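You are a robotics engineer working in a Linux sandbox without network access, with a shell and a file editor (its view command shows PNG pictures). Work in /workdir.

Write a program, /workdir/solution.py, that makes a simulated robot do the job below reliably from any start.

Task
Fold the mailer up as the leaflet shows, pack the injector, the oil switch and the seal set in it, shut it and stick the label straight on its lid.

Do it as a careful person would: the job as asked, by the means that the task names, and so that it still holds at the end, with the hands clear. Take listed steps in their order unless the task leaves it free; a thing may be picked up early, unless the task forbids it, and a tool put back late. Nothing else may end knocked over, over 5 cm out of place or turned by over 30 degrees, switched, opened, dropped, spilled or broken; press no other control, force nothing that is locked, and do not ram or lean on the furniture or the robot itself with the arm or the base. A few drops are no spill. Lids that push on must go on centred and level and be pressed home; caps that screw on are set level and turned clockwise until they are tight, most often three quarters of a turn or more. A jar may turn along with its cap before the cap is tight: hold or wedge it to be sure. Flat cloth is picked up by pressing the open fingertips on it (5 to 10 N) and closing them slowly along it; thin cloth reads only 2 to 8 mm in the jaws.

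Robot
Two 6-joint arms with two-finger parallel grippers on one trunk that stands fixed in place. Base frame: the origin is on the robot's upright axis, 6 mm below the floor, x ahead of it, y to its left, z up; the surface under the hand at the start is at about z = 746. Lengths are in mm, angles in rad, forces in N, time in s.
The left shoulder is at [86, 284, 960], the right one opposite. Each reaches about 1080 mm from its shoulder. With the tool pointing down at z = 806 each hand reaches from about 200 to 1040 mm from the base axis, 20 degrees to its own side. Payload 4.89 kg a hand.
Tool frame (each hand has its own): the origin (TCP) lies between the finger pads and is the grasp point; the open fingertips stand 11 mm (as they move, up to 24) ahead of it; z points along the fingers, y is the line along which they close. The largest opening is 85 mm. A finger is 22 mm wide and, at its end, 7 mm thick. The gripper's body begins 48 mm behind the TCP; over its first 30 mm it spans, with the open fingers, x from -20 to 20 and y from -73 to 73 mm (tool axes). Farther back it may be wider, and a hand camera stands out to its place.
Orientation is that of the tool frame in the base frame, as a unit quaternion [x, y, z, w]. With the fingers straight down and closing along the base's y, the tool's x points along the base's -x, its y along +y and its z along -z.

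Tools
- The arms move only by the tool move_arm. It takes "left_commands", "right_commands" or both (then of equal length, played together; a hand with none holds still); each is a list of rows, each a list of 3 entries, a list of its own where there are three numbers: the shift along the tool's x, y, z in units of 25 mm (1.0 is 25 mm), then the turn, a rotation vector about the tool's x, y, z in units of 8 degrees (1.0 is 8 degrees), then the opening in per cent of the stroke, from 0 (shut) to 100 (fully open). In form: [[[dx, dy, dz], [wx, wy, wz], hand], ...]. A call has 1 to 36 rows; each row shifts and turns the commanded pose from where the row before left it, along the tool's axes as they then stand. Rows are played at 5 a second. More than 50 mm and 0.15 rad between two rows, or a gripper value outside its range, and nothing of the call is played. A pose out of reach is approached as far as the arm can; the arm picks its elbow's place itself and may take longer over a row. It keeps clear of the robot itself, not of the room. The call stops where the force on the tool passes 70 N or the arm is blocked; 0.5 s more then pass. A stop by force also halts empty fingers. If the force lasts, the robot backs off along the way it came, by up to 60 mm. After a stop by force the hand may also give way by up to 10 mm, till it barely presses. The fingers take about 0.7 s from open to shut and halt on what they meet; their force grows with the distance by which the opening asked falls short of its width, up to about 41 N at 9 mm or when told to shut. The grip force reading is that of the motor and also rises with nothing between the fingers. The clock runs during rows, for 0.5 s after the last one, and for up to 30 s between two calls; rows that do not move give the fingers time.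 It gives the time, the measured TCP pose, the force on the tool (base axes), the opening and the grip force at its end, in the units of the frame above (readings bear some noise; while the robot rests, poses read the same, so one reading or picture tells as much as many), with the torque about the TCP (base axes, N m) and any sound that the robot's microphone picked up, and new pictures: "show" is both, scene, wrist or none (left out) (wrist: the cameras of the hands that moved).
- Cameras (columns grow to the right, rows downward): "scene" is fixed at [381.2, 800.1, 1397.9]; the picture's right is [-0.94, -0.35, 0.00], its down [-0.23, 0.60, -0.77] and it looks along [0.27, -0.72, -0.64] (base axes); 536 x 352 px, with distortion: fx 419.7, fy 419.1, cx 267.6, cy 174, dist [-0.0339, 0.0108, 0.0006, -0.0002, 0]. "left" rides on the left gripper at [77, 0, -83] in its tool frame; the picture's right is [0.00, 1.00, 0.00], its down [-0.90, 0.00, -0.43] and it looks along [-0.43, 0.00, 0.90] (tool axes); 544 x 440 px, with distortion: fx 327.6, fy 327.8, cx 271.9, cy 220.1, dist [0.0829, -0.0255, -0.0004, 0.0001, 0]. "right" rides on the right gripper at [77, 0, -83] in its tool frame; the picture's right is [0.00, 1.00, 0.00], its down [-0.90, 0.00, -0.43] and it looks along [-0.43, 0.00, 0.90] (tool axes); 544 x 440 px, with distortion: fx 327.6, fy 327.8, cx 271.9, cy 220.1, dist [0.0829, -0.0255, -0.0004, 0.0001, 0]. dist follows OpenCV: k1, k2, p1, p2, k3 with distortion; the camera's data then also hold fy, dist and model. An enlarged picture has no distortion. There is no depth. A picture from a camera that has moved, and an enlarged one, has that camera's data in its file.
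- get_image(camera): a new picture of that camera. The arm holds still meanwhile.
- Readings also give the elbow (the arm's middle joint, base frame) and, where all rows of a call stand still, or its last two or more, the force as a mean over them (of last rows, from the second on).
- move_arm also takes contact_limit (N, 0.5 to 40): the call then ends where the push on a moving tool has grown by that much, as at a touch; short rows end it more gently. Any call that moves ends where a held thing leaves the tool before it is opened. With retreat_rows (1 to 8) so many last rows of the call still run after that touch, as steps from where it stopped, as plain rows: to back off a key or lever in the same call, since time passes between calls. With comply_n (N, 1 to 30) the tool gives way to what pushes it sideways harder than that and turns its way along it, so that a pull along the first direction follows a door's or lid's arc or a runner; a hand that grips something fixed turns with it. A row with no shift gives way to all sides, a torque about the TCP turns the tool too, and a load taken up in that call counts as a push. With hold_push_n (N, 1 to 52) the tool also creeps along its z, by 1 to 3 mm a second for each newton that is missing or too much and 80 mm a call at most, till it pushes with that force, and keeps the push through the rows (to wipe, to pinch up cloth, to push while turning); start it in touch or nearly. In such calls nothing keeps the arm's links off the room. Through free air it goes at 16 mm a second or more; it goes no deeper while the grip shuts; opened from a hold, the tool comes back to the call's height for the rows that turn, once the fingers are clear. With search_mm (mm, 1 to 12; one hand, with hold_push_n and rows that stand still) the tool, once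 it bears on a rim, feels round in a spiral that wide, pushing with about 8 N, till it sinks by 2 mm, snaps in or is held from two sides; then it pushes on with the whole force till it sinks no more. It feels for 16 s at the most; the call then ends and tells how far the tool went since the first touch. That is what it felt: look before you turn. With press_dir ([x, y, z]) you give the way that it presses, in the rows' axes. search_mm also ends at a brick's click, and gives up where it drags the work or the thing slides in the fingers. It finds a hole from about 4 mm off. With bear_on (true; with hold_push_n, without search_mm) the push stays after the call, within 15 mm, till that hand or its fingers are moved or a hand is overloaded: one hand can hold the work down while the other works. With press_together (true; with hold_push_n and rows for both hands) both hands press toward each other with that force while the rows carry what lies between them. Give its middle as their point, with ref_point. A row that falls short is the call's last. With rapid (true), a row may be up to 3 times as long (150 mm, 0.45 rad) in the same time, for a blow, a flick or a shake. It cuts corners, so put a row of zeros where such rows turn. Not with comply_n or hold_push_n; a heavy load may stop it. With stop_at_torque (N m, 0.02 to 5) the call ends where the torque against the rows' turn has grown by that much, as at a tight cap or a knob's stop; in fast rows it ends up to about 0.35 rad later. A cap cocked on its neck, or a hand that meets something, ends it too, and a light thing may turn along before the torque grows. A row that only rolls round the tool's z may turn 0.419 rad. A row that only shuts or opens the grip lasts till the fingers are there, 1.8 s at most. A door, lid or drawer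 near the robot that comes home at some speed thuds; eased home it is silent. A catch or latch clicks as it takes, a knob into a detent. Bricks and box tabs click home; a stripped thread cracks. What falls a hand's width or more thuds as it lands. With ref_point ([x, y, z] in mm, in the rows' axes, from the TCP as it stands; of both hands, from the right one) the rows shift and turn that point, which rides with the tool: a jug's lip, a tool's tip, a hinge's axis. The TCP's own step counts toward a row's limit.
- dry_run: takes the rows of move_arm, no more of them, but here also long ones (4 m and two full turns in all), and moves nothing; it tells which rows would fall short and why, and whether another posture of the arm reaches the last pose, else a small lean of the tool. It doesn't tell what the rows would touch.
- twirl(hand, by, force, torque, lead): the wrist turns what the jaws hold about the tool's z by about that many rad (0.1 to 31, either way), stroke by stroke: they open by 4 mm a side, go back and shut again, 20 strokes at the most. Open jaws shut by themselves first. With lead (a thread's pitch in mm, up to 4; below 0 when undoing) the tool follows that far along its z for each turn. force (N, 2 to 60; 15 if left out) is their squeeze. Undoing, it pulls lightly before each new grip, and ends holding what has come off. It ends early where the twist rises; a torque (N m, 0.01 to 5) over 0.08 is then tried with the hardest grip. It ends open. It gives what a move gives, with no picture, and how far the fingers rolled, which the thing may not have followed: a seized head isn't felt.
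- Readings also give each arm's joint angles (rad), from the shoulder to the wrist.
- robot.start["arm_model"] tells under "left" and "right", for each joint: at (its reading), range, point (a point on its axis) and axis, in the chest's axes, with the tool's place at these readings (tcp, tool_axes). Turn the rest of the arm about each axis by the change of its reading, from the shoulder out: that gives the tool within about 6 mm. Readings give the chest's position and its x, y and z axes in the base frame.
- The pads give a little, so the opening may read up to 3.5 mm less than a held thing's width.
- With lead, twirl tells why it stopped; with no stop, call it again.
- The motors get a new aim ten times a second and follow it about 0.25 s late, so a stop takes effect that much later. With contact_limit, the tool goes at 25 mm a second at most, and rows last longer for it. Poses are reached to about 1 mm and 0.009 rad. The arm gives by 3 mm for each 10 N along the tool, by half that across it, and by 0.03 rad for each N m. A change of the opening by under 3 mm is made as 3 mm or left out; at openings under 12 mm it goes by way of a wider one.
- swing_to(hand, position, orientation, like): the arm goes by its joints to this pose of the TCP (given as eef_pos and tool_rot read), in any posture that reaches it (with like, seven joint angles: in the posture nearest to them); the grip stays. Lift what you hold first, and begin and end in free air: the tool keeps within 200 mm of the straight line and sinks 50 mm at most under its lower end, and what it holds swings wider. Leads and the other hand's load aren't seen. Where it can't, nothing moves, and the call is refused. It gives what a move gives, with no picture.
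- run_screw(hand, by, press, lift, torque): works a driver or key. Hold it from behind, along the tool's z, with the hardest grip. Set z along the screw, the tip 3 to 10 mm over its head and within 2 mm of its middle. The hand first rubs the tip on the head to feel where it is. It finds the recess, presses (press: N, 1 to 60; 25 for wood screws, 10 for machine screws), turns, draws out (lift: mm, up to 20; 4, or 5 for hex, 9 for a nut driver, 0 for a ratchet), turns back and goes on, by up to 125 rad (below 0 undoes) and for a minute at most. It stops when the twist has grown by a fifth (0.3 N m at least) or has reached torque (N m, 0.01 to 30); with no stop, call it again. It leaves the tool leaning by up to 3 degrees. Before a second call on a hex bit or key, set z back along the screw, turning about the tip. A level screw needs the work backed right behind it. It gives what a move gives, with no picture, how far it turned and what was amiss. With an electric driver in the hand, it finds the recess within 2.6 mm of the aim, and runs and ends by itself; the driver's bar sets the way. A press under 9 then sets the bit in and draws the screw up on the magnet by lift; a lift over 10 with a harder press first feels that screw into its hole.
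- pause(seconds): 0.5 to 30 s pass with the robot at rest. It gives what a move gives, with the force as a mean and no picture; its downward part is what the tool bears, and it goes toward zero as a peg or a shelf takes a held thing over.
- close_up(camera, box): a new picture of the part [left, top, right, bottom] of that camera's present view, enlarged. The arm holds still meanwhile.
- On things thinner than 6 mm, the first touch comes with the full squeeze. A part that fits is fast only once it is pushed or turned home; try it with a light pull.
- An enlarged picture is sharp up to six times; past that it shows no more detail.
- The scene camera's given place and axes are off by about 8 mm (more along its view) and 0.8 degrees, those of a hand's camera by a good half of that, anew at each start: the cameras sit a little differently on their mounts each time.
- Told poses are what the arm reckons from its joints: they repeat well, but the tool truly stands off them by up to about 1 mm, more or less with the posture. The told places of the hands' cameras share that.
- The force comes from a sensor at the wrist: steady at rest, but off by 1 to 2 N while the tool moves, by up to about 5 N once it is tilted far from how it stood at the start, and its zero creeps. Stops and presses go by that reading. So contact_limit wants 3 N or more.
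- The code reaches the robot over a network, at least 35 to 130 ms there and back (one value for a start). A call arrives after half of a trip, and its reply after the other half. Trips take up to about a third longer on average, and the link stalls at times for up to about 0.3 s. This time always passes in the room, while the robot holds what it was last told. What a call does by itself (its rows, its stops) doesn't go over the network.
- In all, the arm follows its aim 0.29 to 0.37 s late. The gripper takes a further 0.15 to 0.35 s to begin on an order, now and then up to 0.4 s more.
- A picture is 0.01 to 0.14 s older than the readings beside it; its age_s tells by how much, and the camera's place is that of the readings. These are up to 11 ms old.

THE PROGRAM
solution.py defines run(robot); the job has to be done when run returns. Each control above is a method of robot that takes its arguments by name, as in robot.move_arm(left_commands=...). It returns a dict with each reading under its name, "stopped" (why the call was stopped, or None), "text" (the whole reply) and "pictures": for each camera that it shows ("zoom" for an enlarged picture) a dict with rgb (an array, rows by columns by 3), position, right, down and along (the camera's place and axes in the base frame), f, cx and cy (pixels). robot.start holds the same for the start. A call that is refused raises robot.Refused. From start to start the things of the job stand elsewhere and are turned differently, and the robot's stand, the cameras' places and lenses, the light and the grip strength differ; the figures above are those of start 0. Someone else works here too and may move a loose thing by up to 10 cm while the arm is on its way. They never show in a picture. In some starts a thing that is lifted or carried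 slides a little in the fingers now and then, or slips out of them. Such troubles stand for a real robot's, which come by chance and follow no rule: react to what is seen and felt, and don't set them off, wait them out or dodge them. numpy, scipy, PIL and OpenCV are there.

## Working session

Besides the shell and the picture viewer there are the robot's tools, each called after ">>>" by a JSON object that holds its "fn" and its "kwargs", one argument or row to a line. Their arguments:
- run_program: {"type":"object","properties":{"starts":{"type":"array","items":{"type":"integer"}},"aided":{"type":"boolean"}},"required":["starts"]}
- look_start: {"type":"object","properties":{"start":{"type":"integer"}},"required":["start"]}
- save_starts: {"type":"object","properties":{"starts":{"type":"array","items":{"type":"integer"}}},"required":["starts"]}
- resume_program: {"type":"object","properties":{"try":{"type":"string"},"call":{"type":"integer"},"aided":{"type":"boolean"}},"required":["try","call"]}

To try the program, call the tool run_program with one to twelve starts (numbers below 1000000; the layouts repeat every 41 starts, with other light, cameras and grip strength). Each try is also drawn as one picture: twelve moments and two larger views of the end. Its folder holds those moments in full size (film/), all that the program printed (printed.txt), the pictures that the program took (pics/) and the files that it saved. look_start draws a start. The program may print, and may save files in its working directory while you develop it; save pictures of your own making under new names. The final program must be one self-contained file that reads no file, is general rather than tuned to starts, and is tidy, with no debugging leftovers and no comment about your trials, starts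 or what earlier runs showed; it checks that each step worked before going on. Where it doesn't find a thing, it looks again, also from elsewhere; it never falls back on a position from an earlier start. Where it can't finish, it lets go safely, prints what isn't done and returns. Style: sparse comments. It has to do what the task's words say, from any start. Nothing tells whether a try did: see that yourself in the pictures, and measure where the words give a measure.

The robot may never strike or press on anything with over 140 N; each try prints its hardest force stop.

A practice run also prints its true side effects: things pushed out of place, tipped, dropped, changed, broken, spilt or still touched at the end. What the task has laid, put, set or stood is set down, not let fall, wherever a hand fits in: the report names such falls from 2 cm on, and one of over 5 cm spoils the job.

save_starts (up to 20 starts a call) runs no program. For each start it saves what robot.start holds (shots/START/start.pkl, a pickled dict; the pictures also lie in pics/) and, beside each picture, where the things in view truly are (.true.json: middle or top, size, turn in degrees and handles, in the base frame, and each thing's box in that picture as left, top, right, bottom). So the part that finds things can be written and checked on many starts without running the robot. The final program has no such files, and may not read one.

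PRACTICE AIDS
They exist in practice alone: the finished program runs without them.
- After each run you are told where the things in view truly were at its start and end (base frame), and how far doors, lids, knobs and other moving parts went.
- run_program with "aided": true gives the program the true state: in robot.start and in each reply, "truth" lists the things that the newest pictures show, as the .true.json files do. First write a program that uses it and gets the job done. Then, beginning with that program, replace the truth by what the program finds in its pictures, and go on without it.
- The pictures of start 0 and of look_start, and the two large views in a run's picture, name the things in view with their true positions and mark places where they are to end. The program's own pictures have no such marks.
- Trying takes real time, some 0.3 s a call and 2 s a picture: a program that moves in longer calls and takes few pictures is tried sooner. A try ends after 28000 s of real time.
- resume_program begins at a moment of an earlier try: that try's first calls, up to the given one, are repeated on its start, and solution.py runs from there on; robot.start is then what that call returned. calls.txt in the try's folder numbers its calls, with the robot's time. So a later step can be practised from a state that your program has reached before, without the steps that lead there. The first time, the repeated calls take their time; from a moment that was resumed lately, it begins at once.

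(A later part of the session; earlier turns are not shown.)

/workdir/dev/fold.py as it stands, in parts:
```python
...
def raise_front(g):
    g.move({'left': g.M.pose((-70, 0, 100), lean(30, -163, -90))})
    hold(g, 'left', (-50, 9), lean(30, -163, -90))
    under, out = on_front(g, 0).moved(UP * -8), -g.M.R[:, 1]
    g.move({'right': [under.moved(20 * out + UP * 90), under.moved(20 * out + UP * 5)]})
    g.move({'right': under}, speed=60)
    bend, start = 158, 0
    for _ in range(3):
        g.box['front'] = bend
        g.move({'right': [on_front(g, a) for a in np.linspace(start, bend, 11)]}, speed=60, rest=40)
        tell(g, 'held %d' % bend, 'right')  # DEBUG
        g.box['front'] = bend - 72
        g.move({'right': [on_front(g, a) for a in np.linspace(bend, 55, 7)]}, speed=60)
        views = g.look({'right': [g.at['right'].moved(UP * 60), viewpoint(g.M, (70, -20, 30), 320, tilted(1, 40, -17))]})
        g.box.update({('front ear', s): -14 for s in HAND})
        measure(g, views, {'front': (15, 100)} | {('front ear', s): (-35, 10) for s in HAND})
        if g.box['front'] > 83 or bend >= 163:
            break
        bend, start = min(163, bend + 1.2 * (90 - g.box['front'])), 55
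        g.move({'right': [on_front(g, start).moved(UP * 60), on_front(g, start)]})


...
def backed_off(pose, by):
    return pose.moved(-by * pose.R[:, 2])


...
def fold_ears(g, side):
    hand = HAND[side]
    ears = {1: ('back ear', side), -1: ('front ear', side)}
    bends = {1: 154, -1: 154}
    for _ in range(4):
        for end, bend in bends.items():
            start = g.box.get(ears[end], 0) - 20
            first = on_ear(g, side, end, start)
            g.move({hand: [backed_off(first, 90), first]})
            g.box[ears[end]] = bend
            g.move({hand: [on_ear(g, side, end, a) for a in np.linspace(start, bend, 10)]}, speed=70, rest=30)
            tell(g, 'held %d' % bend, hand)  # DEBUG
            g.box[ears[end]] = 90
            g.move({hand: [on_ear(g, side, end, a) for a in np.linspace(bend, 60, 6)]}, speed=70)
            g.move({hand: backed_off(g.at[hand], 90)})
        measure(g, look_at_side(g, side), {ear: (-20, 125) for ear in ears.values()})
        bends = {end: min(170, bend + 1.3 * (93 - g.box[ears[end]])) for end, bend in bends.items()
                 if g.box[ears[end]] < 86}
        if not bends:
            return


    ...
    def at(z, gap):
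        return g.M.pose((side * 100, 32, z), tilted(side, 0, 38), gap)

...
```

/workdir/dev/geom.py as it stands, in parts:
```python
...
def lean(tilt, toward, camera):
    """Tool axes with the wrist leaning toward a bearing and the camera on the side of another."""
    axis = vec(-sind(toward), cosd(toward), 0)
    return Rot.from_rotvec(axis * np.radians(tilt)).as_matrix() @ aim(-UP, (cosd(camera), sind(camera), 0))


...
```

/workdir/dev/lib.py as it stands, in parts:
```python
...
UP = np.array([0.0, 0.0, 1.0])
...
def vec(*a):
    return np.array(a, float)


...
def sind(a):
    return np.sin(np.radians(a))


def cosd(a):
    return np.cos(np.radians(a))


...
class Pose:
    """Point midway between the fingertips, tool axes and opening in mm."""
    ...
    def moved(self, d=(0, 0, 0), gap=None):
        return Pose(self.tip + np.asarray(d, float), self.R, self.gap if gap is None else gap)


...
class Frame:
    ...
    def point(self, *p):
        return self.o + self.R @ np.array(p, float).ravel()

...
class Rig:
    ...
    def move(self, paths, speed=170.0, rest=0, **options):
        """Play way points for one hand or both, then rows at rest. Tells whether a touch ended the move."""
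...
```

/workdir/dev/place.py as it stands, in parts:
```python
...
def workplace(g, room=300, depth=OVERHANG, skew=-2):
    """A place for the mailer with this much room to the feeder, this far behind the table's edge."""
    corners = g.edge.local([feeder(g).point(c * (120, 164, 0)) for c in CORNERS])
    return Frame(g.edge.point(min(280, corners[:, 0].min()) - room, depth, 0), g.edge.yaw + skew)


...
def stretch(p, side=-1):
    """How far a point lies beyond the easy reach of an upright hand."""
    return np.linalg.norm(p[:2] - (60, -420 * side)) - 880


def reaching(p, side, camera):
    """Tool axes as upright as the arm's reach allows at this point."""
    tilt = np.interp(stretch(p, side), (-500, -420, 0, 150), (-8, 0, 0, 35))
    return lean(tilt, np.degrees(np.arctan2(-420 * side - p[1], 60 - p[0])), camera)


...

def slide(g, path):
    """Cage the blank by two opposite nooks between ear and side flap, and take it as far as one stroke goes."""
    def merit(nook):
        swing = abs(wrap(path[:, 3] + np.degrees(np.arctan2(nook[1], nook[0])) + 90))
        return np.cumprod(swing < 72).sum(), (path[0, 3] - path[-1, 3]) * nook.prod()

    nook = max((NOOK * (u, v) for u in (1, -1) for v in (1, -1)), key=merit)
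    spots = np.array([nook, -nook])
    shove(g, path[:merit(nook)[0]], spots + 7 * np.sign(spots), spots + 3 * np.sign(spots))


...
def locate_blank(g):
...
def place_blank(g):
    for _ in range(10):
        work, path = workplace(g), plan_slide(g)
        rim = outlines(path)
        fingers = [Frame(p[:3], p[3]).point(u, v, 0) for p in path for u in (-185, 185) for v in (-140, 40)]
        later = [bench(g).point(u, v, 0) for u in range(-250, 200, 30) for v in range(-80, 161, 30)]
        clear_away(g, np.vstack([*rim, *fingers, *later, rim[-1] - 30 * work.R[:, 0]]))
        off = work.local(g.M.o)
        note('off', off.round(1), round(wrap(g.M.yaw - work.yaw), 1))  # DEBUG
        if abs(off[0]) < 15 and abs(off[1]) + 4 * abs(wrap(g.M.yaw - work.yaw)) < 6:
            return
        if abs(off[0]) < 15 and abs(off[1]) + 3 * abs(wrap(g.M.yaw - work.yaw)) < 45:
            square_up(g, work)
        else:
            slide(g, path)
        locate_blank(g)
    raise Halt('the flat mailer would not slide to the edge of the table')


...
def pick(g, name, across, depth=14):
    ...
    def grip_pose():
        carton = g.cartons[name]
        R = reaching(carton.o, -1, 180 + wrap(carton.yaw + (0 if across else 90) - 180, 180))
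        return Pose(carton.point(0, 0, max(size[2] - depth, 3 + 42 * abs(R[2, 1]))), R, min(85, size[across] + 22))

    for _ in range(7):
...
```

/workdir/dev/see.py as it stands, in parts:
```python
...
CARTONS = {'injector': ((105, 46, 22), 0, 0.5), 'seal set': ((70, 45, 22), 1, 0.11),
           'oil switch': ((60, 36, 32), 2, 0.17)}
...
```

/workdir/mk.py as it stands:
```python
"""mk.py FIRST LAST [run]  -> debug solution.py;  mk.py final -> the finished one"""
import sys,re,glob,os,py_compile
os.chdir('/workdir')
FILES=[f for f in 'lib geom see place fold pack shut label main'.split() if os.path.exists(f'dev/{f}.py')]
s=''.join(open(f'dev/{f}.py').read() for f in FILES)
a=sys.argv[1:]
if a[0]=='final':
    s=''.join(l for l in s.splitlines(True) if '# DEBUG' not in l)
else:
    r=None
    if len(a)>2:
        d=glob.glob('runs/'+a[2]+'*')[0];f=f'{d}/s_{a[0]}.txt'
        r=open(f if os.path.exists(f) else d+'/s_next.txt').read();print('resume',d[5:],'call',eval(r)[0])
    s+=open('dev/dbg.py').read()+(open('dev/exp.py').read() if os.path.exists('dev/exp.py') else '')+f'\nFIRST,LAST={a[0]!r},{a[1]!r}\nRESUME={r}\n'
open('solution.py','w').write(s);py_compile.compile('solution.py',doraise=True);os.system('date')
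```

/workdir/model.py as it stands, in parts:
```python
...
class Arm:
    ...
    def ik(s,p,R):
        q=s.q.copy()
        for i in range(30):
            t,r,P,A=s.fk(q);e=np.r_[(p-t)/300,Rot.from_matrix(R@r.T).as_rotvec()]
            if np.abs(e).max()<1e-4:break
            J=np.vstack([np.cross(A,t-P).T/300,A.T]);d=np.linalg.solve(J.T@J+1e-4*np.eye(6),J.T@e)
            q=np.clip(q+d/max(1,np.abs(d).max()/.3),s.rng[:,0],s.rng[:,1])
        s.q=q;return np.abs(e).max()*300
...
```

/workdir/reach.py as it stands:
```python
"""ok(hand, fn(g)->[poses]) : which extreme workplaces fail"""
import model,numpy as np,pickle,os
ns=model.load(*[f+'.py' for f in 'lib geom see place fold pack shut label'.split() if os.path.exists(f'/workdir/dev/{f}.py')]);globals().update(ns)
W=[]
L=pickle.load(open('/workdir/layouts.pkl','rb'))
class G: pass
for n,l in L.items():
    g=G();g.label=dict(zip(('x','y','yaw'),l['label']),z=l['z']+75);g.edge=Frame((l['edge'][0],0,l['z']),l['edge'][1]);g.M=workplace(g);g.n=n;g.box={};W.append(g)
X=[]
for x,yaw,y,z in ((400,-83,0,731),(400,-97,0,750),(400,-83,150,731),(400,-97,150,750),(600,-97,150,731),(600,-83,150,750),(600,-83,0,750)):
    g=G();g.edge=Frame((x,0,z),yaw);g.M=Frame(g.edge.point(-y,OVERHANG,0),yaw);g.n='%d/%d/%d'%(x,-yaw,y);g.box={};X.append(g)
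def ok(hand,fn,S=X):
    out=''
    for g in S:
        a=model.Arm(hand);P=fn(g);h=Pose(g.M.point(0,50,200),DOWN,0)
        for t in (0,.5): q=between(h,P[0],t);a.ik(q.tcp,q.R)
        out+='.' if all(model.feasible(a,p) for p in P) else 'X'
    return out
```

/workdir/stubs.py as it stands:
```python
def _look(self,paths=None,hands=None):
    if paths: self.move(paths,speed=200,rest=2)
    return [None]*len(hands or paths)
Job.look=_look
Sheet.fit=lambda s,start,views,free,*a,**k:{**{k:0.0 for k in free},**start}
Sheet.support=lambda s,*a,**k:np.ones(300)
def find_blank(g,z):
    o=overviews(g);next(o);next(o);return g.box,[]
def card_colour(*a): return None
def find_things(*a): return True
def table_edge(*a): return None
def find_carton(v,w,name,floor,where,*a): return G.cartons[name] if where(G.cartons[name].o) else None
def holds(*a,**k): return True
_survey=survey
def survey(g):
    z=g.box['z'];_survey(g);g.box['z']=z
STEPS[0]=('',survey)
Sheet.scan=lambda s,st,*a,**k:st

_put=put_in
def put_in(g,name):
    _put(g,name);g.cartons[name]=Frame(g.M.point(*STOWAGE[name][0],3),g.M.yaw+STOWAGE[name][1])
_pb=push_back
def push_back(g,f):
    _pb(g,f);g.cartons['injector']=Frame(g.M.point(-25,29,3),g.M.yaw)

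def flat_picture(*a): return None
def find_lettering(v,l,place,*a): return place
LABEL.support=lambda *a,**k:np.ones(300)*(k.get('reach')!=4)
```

View /workdir/runs/051_start5/film.png

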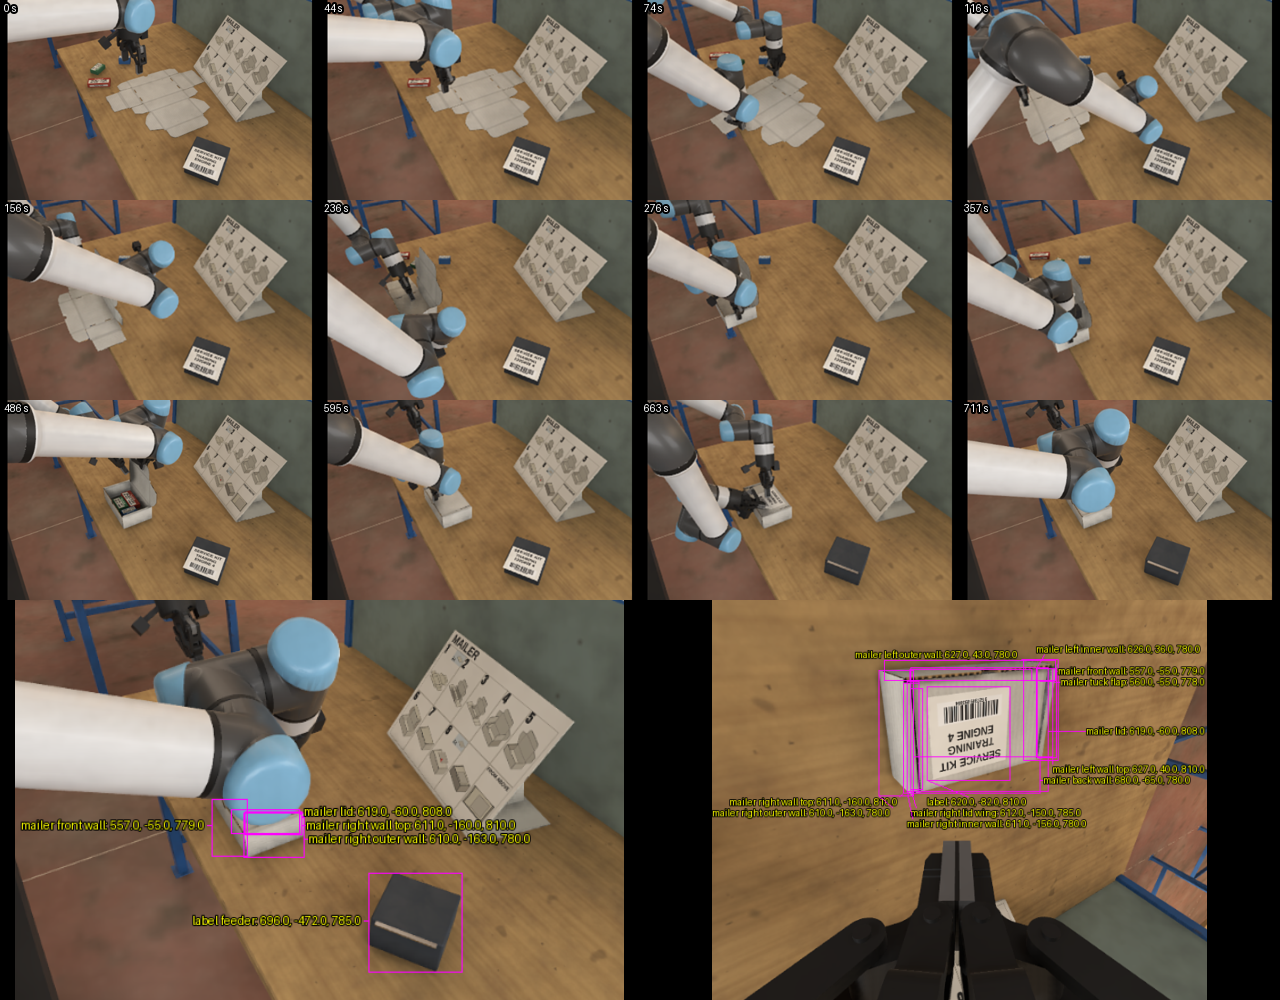

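```bash
cd /workdir && cat > /tmp/e.py <<'E'
from reach import *
print(sorted([(round(stretch(vec(*l[k][:2],0))),n,k[0]) for n,l in L.items() for k in CARTONS])[-8:])
for z in (735+10,750+10,750+45,750+115):
    row=[]
    for tilt in (0,5,10,15,20,30):
        a=model.Arm('left');d=800
        while True:
            p=Pose((60+d*cosd(-15),420+d*sind(-15),z),lean(tilt,165,180),60)
            if a.ik(p.tcp,p.R)>0.3:break
            d+=2
        row.append(d-880)
    print(z,row)
E
PYTHONPATH=. python3 /tmp/e.py
```

```text
Traceback (most recent call last):
  File "/tmp/e.py", line 1, in <module>
    from reach import *
  File "/workdir/reach.py", line 2, in <module>
    import model,numpy as np,pickle,os
  File "/workdir/model.py", line 3, in <module>
    import numpy as np,cv2
ModuleNotFoundError: No module named 'cv2'
```

```bash
cd /workdir && python3 /tmp/e.py
```

```text
[(-41, 23, 'i'), (-35, 20, 'o'), (-27, 8, 'i'), (30, 17, 's'), (36, 1, 'i'), (36, 21, 'o'), (71, 23, 'o'), (83, 6, 'i')]
745 [46, 70, 92, 112, 132, 164]
760 [46, 68, 90, 112, 132, 164]
795 [42, 66, 88, 110, 130, 166]
865 [30, 56, 78, 102, 122, 162]
```

```bash
cd /workdir && python3 - <<'E'
s=open('dev/place.py').read()
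s=s.replace("(-500, -420, 0, 150), (-8, 0, 0, 35))","(-500, -420, 15, 150), (-8, 0, 0, 29))")
s=s.replace('''        return Pose(carton.point(0, 0, max(size[2] - depth, 3 + 42 * abs(R[2, 1]))), R, min(85, size[across] + 22))
''','''        gap = min(85, size[across] + 22 - 36 * abs(R[2, 1]))
        return Pose(carton.point(0, 0, max(size[2] - depth, 2 + (gap / 2 + 7) * abs(R[2, 1]))), R, gap)
''')
open('dev/place.py','w').write(s)
E
for d in runs/047_* runs/05[01]_*; do echo "$d: $(grep -E '^pick|^STAGE (pack|raise_back)|^support|^grip' $d/log.txt | sed -E 's/^pick (.).*/\1/; s/STAGE (.).*/|/; s/support (....) lag \[ *([-0-9]*)\.[0-9]* +([-0-9]*)\..*/(\2,\3)/; s/^grip.*/+/' | tr -d '\n')"; done; grep -l "thud" runs/04[78]_*/log.txt runs/05*/log.txt
```

```text
runs/047_start1: s+i+(2,5)(0,-0)||i+o+s+
runs/047_start13: s+i+(3,7)(1,1)|
runs/047_start16: s+o+(-6,-2)(-0,4)(2,-0)|
runs/047_start2: s+o+(-2,9)(-0,-0)|
runs/047_start21: o+s+(-1,8)(-2,-1)||i+o+s+
runs/047_start9: s+(0,11)(1,0)||i+o+s+
runs/050_start13: s+i+(-1,10)(-1,0)||i+o+s+
runs/050_start16: s+ss+o+(-7,-2)(-0,4)(1,1)||i+o+s+
runs/050_start2: s+o+(-3,10)(-0,-0)||i+o+s+
runs/051_start10: s+ss+(-0,9)(-1,-0)||i+o+s+
runs/051_start11: i+o+oo+(-4,1)(-2,2)||i+o+o+s+
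runs/051_start12: o+(9,21)(-1,5)(-0,-0)||i+o+s+
runs/051_start14: o+s+(-5,-2)(0,9)(1,0)||i+o+s+
runs/051_start3: i+o+(0,8)(-0,-1)||i+o+s+
runs/051_start4: i+(-3,6)(-0,-0)||i+o+oo+s+
runs/051_start5: s+i+(0,10)(1,-1)||i+o+s+
runs/051_start6: i+i+i+i+i+i+i+
runs/051_start7: o+(-2,2)(-0,1)(-1,-1)||i+o+s+
runs/051_start8: s+ss+o+(1,6)(2,-1)||i+o+s+
```

```bash
cd /workdir && f(){ grep -v tcarton | sed 's/stopped in row \([0-9]*\).*as was asked.*/TOUCH@\1/; s/stopped in row \([0-9]*\).*left the tool.*/LEFT@\1/' | cut -c1-110; }; awk '/STAGE place_blank/,0' runs/051_start10/log.txt | f | sed -n 3,14p; echo; awk '/STAGE pack/,0' runs/051_start4/log.txt | awk '/pick oil/,0' | f | sed -n '1p;4,10p'; echo;  awk '/STAGE pack/,0' runs/051_start11/log.txt | awk '/pick oil/,0' | f | sed -n '1p;4,10p'; for s in 050_start16 051_start8 051_start11; do grep -m2 '^grip' runs/$s/log.txt | tr '\n' ' '; done
```

```text
pick seal set [ 0.3 -0.3 12.3] -0.5
t=29.8 | l -191,-202,35 e 0,0,1 F 1,0,-1 g 67.5
t=31.7 | l -191,-202,9 e 0,0,1 F 1,0,1 g 67.5
t=33.4 | l -191,-202,9 e 0,0,1 F 0,-1,0 g 39.5
grip 39.5 0.1
t=34.9 | l -191,-202,9 e 0,0,1 F 1,-1,0 g 65.5
t=36.2 | l -191,-202,99 e 0,0,1 F 0,-1,0 g 65.5
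t=37.9 | l -191,-202,109 e 0,0,1 F 1,0,0 g 65.5
pick seal set [ 0.3 -0.6 12.3] -0.3
t=40.0 | l -231,-143,109 e 0,0,1 F 0,0,0 g 65.5
pick seal set [ 0.6 -0.8 12.3] -0.1
t=41.4 | l -232,-144,35 e 0,-1,1 F 1,0,0 g 65.5

pick oil switch [-0.  -1.4 16.2] 0.3
t=410.2 | l -385,192,21 e 0,-1,0 F 0,0,0 g 35.5
grip 35.5 12.6
t=412.4 | l -312,86,64 e 0,0,0 F 0,0,0 g 31.2 LEFT@7
t=415.0 | r 168,-17,261 e 0,0,0 F 0,1,1 g 0.0 | l -179,-18,98 e 1,0,0 F 0,0,0 g 31.2
SEE measure 0.91 err 1.4,0.3,0.7 0.2d t0 | Linner=85 Ltop=94
t=417.4 | l -180,-19,99 e 0,0,0 F 0,0,0 g 42.5
t=419.0 | l -180,-18,184 e 0,0,0 F 0,0,0 g 42.5

pick oil switch [ 0.8 -0.  16.4] 0.5
t=437.4 | l -497,91,20 e 0,0,-1 F 0,0,1 g 35.2
grip 35.2 16.2
t=440.4 | l -208,-18,82 e 0,0,0 F -1,0,1 g 31.2 LEFT@12
t=441.8 | r 164,-17,262 e 0,0,0 F 0,0,-2 g 0.0 | l -180,-19,98 e 0,-1,0 F -1,0,0 g 31.2
SEE measure 0.94 err -0.9,0.8,-0.1 -0.3d t0 | Linner=86
t=444.2 | l -180,-18,99 e 0,0,0 F 0,0,0 g 41.9
t=445.8 | l -179,-18,184 e 0,0,0 F 0,0,0 g 41.9
grip 39.6 0.0 grip 44.5 9.7 grip 39.7 0.1 grip 44.5 14.0 grip 45.6 16.1 grip 30.7 0.0 
```

```bash
cd /workdir && python3 - <<'E'
s=open('dev/fold.py').read()
s=s.replace("            g.move({hand: backed_off(g.at[hand], 90)})","            g.move({hand: backed_off(g.at[hand], 25).moved(UP * 60)})")
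s=s.replace("[under.moved(20 * out + UP * 90), under.moved(20 * out + UP * 5)]","[under.moved(13 * out + UP * 90), under.moved(13 * out + UP * 5)]")
open('dev/fold.py','w').write(s)
s=open('dev/place.py').read()
s=s.replace('''    for _ in range(10):
        work, path''','''    for _ in range(10):
        locate_blank(g)
        work, path''')
s=s.replace('''            slide(g, path)
        locate_blank(g)
''','''            slide(g, path)
''')
open('dev/place.py','w').write(s)
E
SKIP='latch_side|start_back|:1[03]<' python3 off.py place_blank left_roll 1 2 6 13 16 17 21 23 90 91 92 93; TIP=1 python3 off.py raise_front raise_front 2 | head -3
```

```text
raise_front:4 r w1/TRUNK -3 x1@91; r w2/TRUNK -5 x1@91; r w3/TRUNK 1 x2@93
raise_front:5 r w1/TRUNK 2 x1@91; r w2/TRUNK -0 x1@91; r w3/TRUNK 4 x1@93
raise_front:9 r w1/TRUNK 8 x1@91; r w2/TRUNK 4 x1@91
roll_side:3<right_wall:2 r SHOULDER 4 x1@93
roll_side:4<right_wall:2 r SHOULDER -1 x1@93
roll_side:6<right_wall:2 r SHOULDER 1 x1@93
roll_side:9<right_wall:2 r SHOULDER 8 x1@93
time [287, 291, 290, 278, 310, 268, 279, 285, 308, 314, 294, 291]
hold:3<raise_front:2 l tip/base -5
raise_front:5 r tip/front -1
raise_front:9 r tip/front -1
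```

```bash
cd /workdir && sed -i 's/g.edge.point(min(280, corners/g.edge.point(min(260, corners/' dev/place.py && SKIP='latch_side|start_back|:1[03]<' python3 off.py place_blank stick_label 2 12 13 21 90 91 92 93 | cut -c1-170; python3 mk.py survey stick_label
```

```text
put_in:19<pack:8 l LINK/lid -2; l KNUCKLE/top+ 2; l KNUCKLE/inner+ 2
put_in:21<pack:8 l KNUCKLE/front 2; l LINK/back 4; l LINK/lid -2; l KNUCKLE/outer+ 3; l KNUCKLE/top+ 1; l KNUCKLE/inner+ 1; l KNUCKLE/top- 3 x5@91; l KNUCKLE/inner- 3; l 
put_in:23<pack:8 l LINK/lid -1
grip_wall:2<push_back:5 HANDS 12
push_back:6<pack:10 HANDS 14
push_back:7<pack:10 HANDS 11; l LINK/front 1
push_back:8<pack:10 HANDS 11
push_back:9<pack:10 HANDS 13
let_go:2<push_back:10 HANDS 13
inspect:2<pack:13 HANDS 15
pinch_tuck:2<fold_wing:3 r KNUCKLE/tuck -1; l KNUCKLE/tuck -1
grip_wall:2<fold_tuck:2 r LINK/front 4
grip_wall:3<fold_tuck:2 r LINK/front 4; r KNUCKLE/front ear+ 4; r KNUCKLE/outer+ 0; r KNUCKLE/top+ -0; r KNUCKLE/inner+ -0
fold_tuck:4 l KNUCKLE/tuck 1
fold_tuck:7 l KNUCKLE/tuck 2
fold_tuck:9 r LINK/front 4
raise_front:4 r w1/TRUNK -3 x1@91; r w2/TRUNK -5 x1@91; r w3/TRUNK 3 x2@93
raise_front:5 r w1/TRUNK 2 x1@91; r w2/TRUNK -0 x1@91; r w3/TRUNK 6 x1@93
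raise_front:9 r w1/TRUNK 8 x1@91; r w2/TRUNK 4 x1@91
roll_side:4<right_wall:2 r SHOULDER 5 x1@93
roll_side:6<right_wall:2 r SHOULDER 8 x1@93
time [579, 570, 582, 565, 595, 601, 580, 579]
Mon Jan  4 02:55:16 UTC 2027
```

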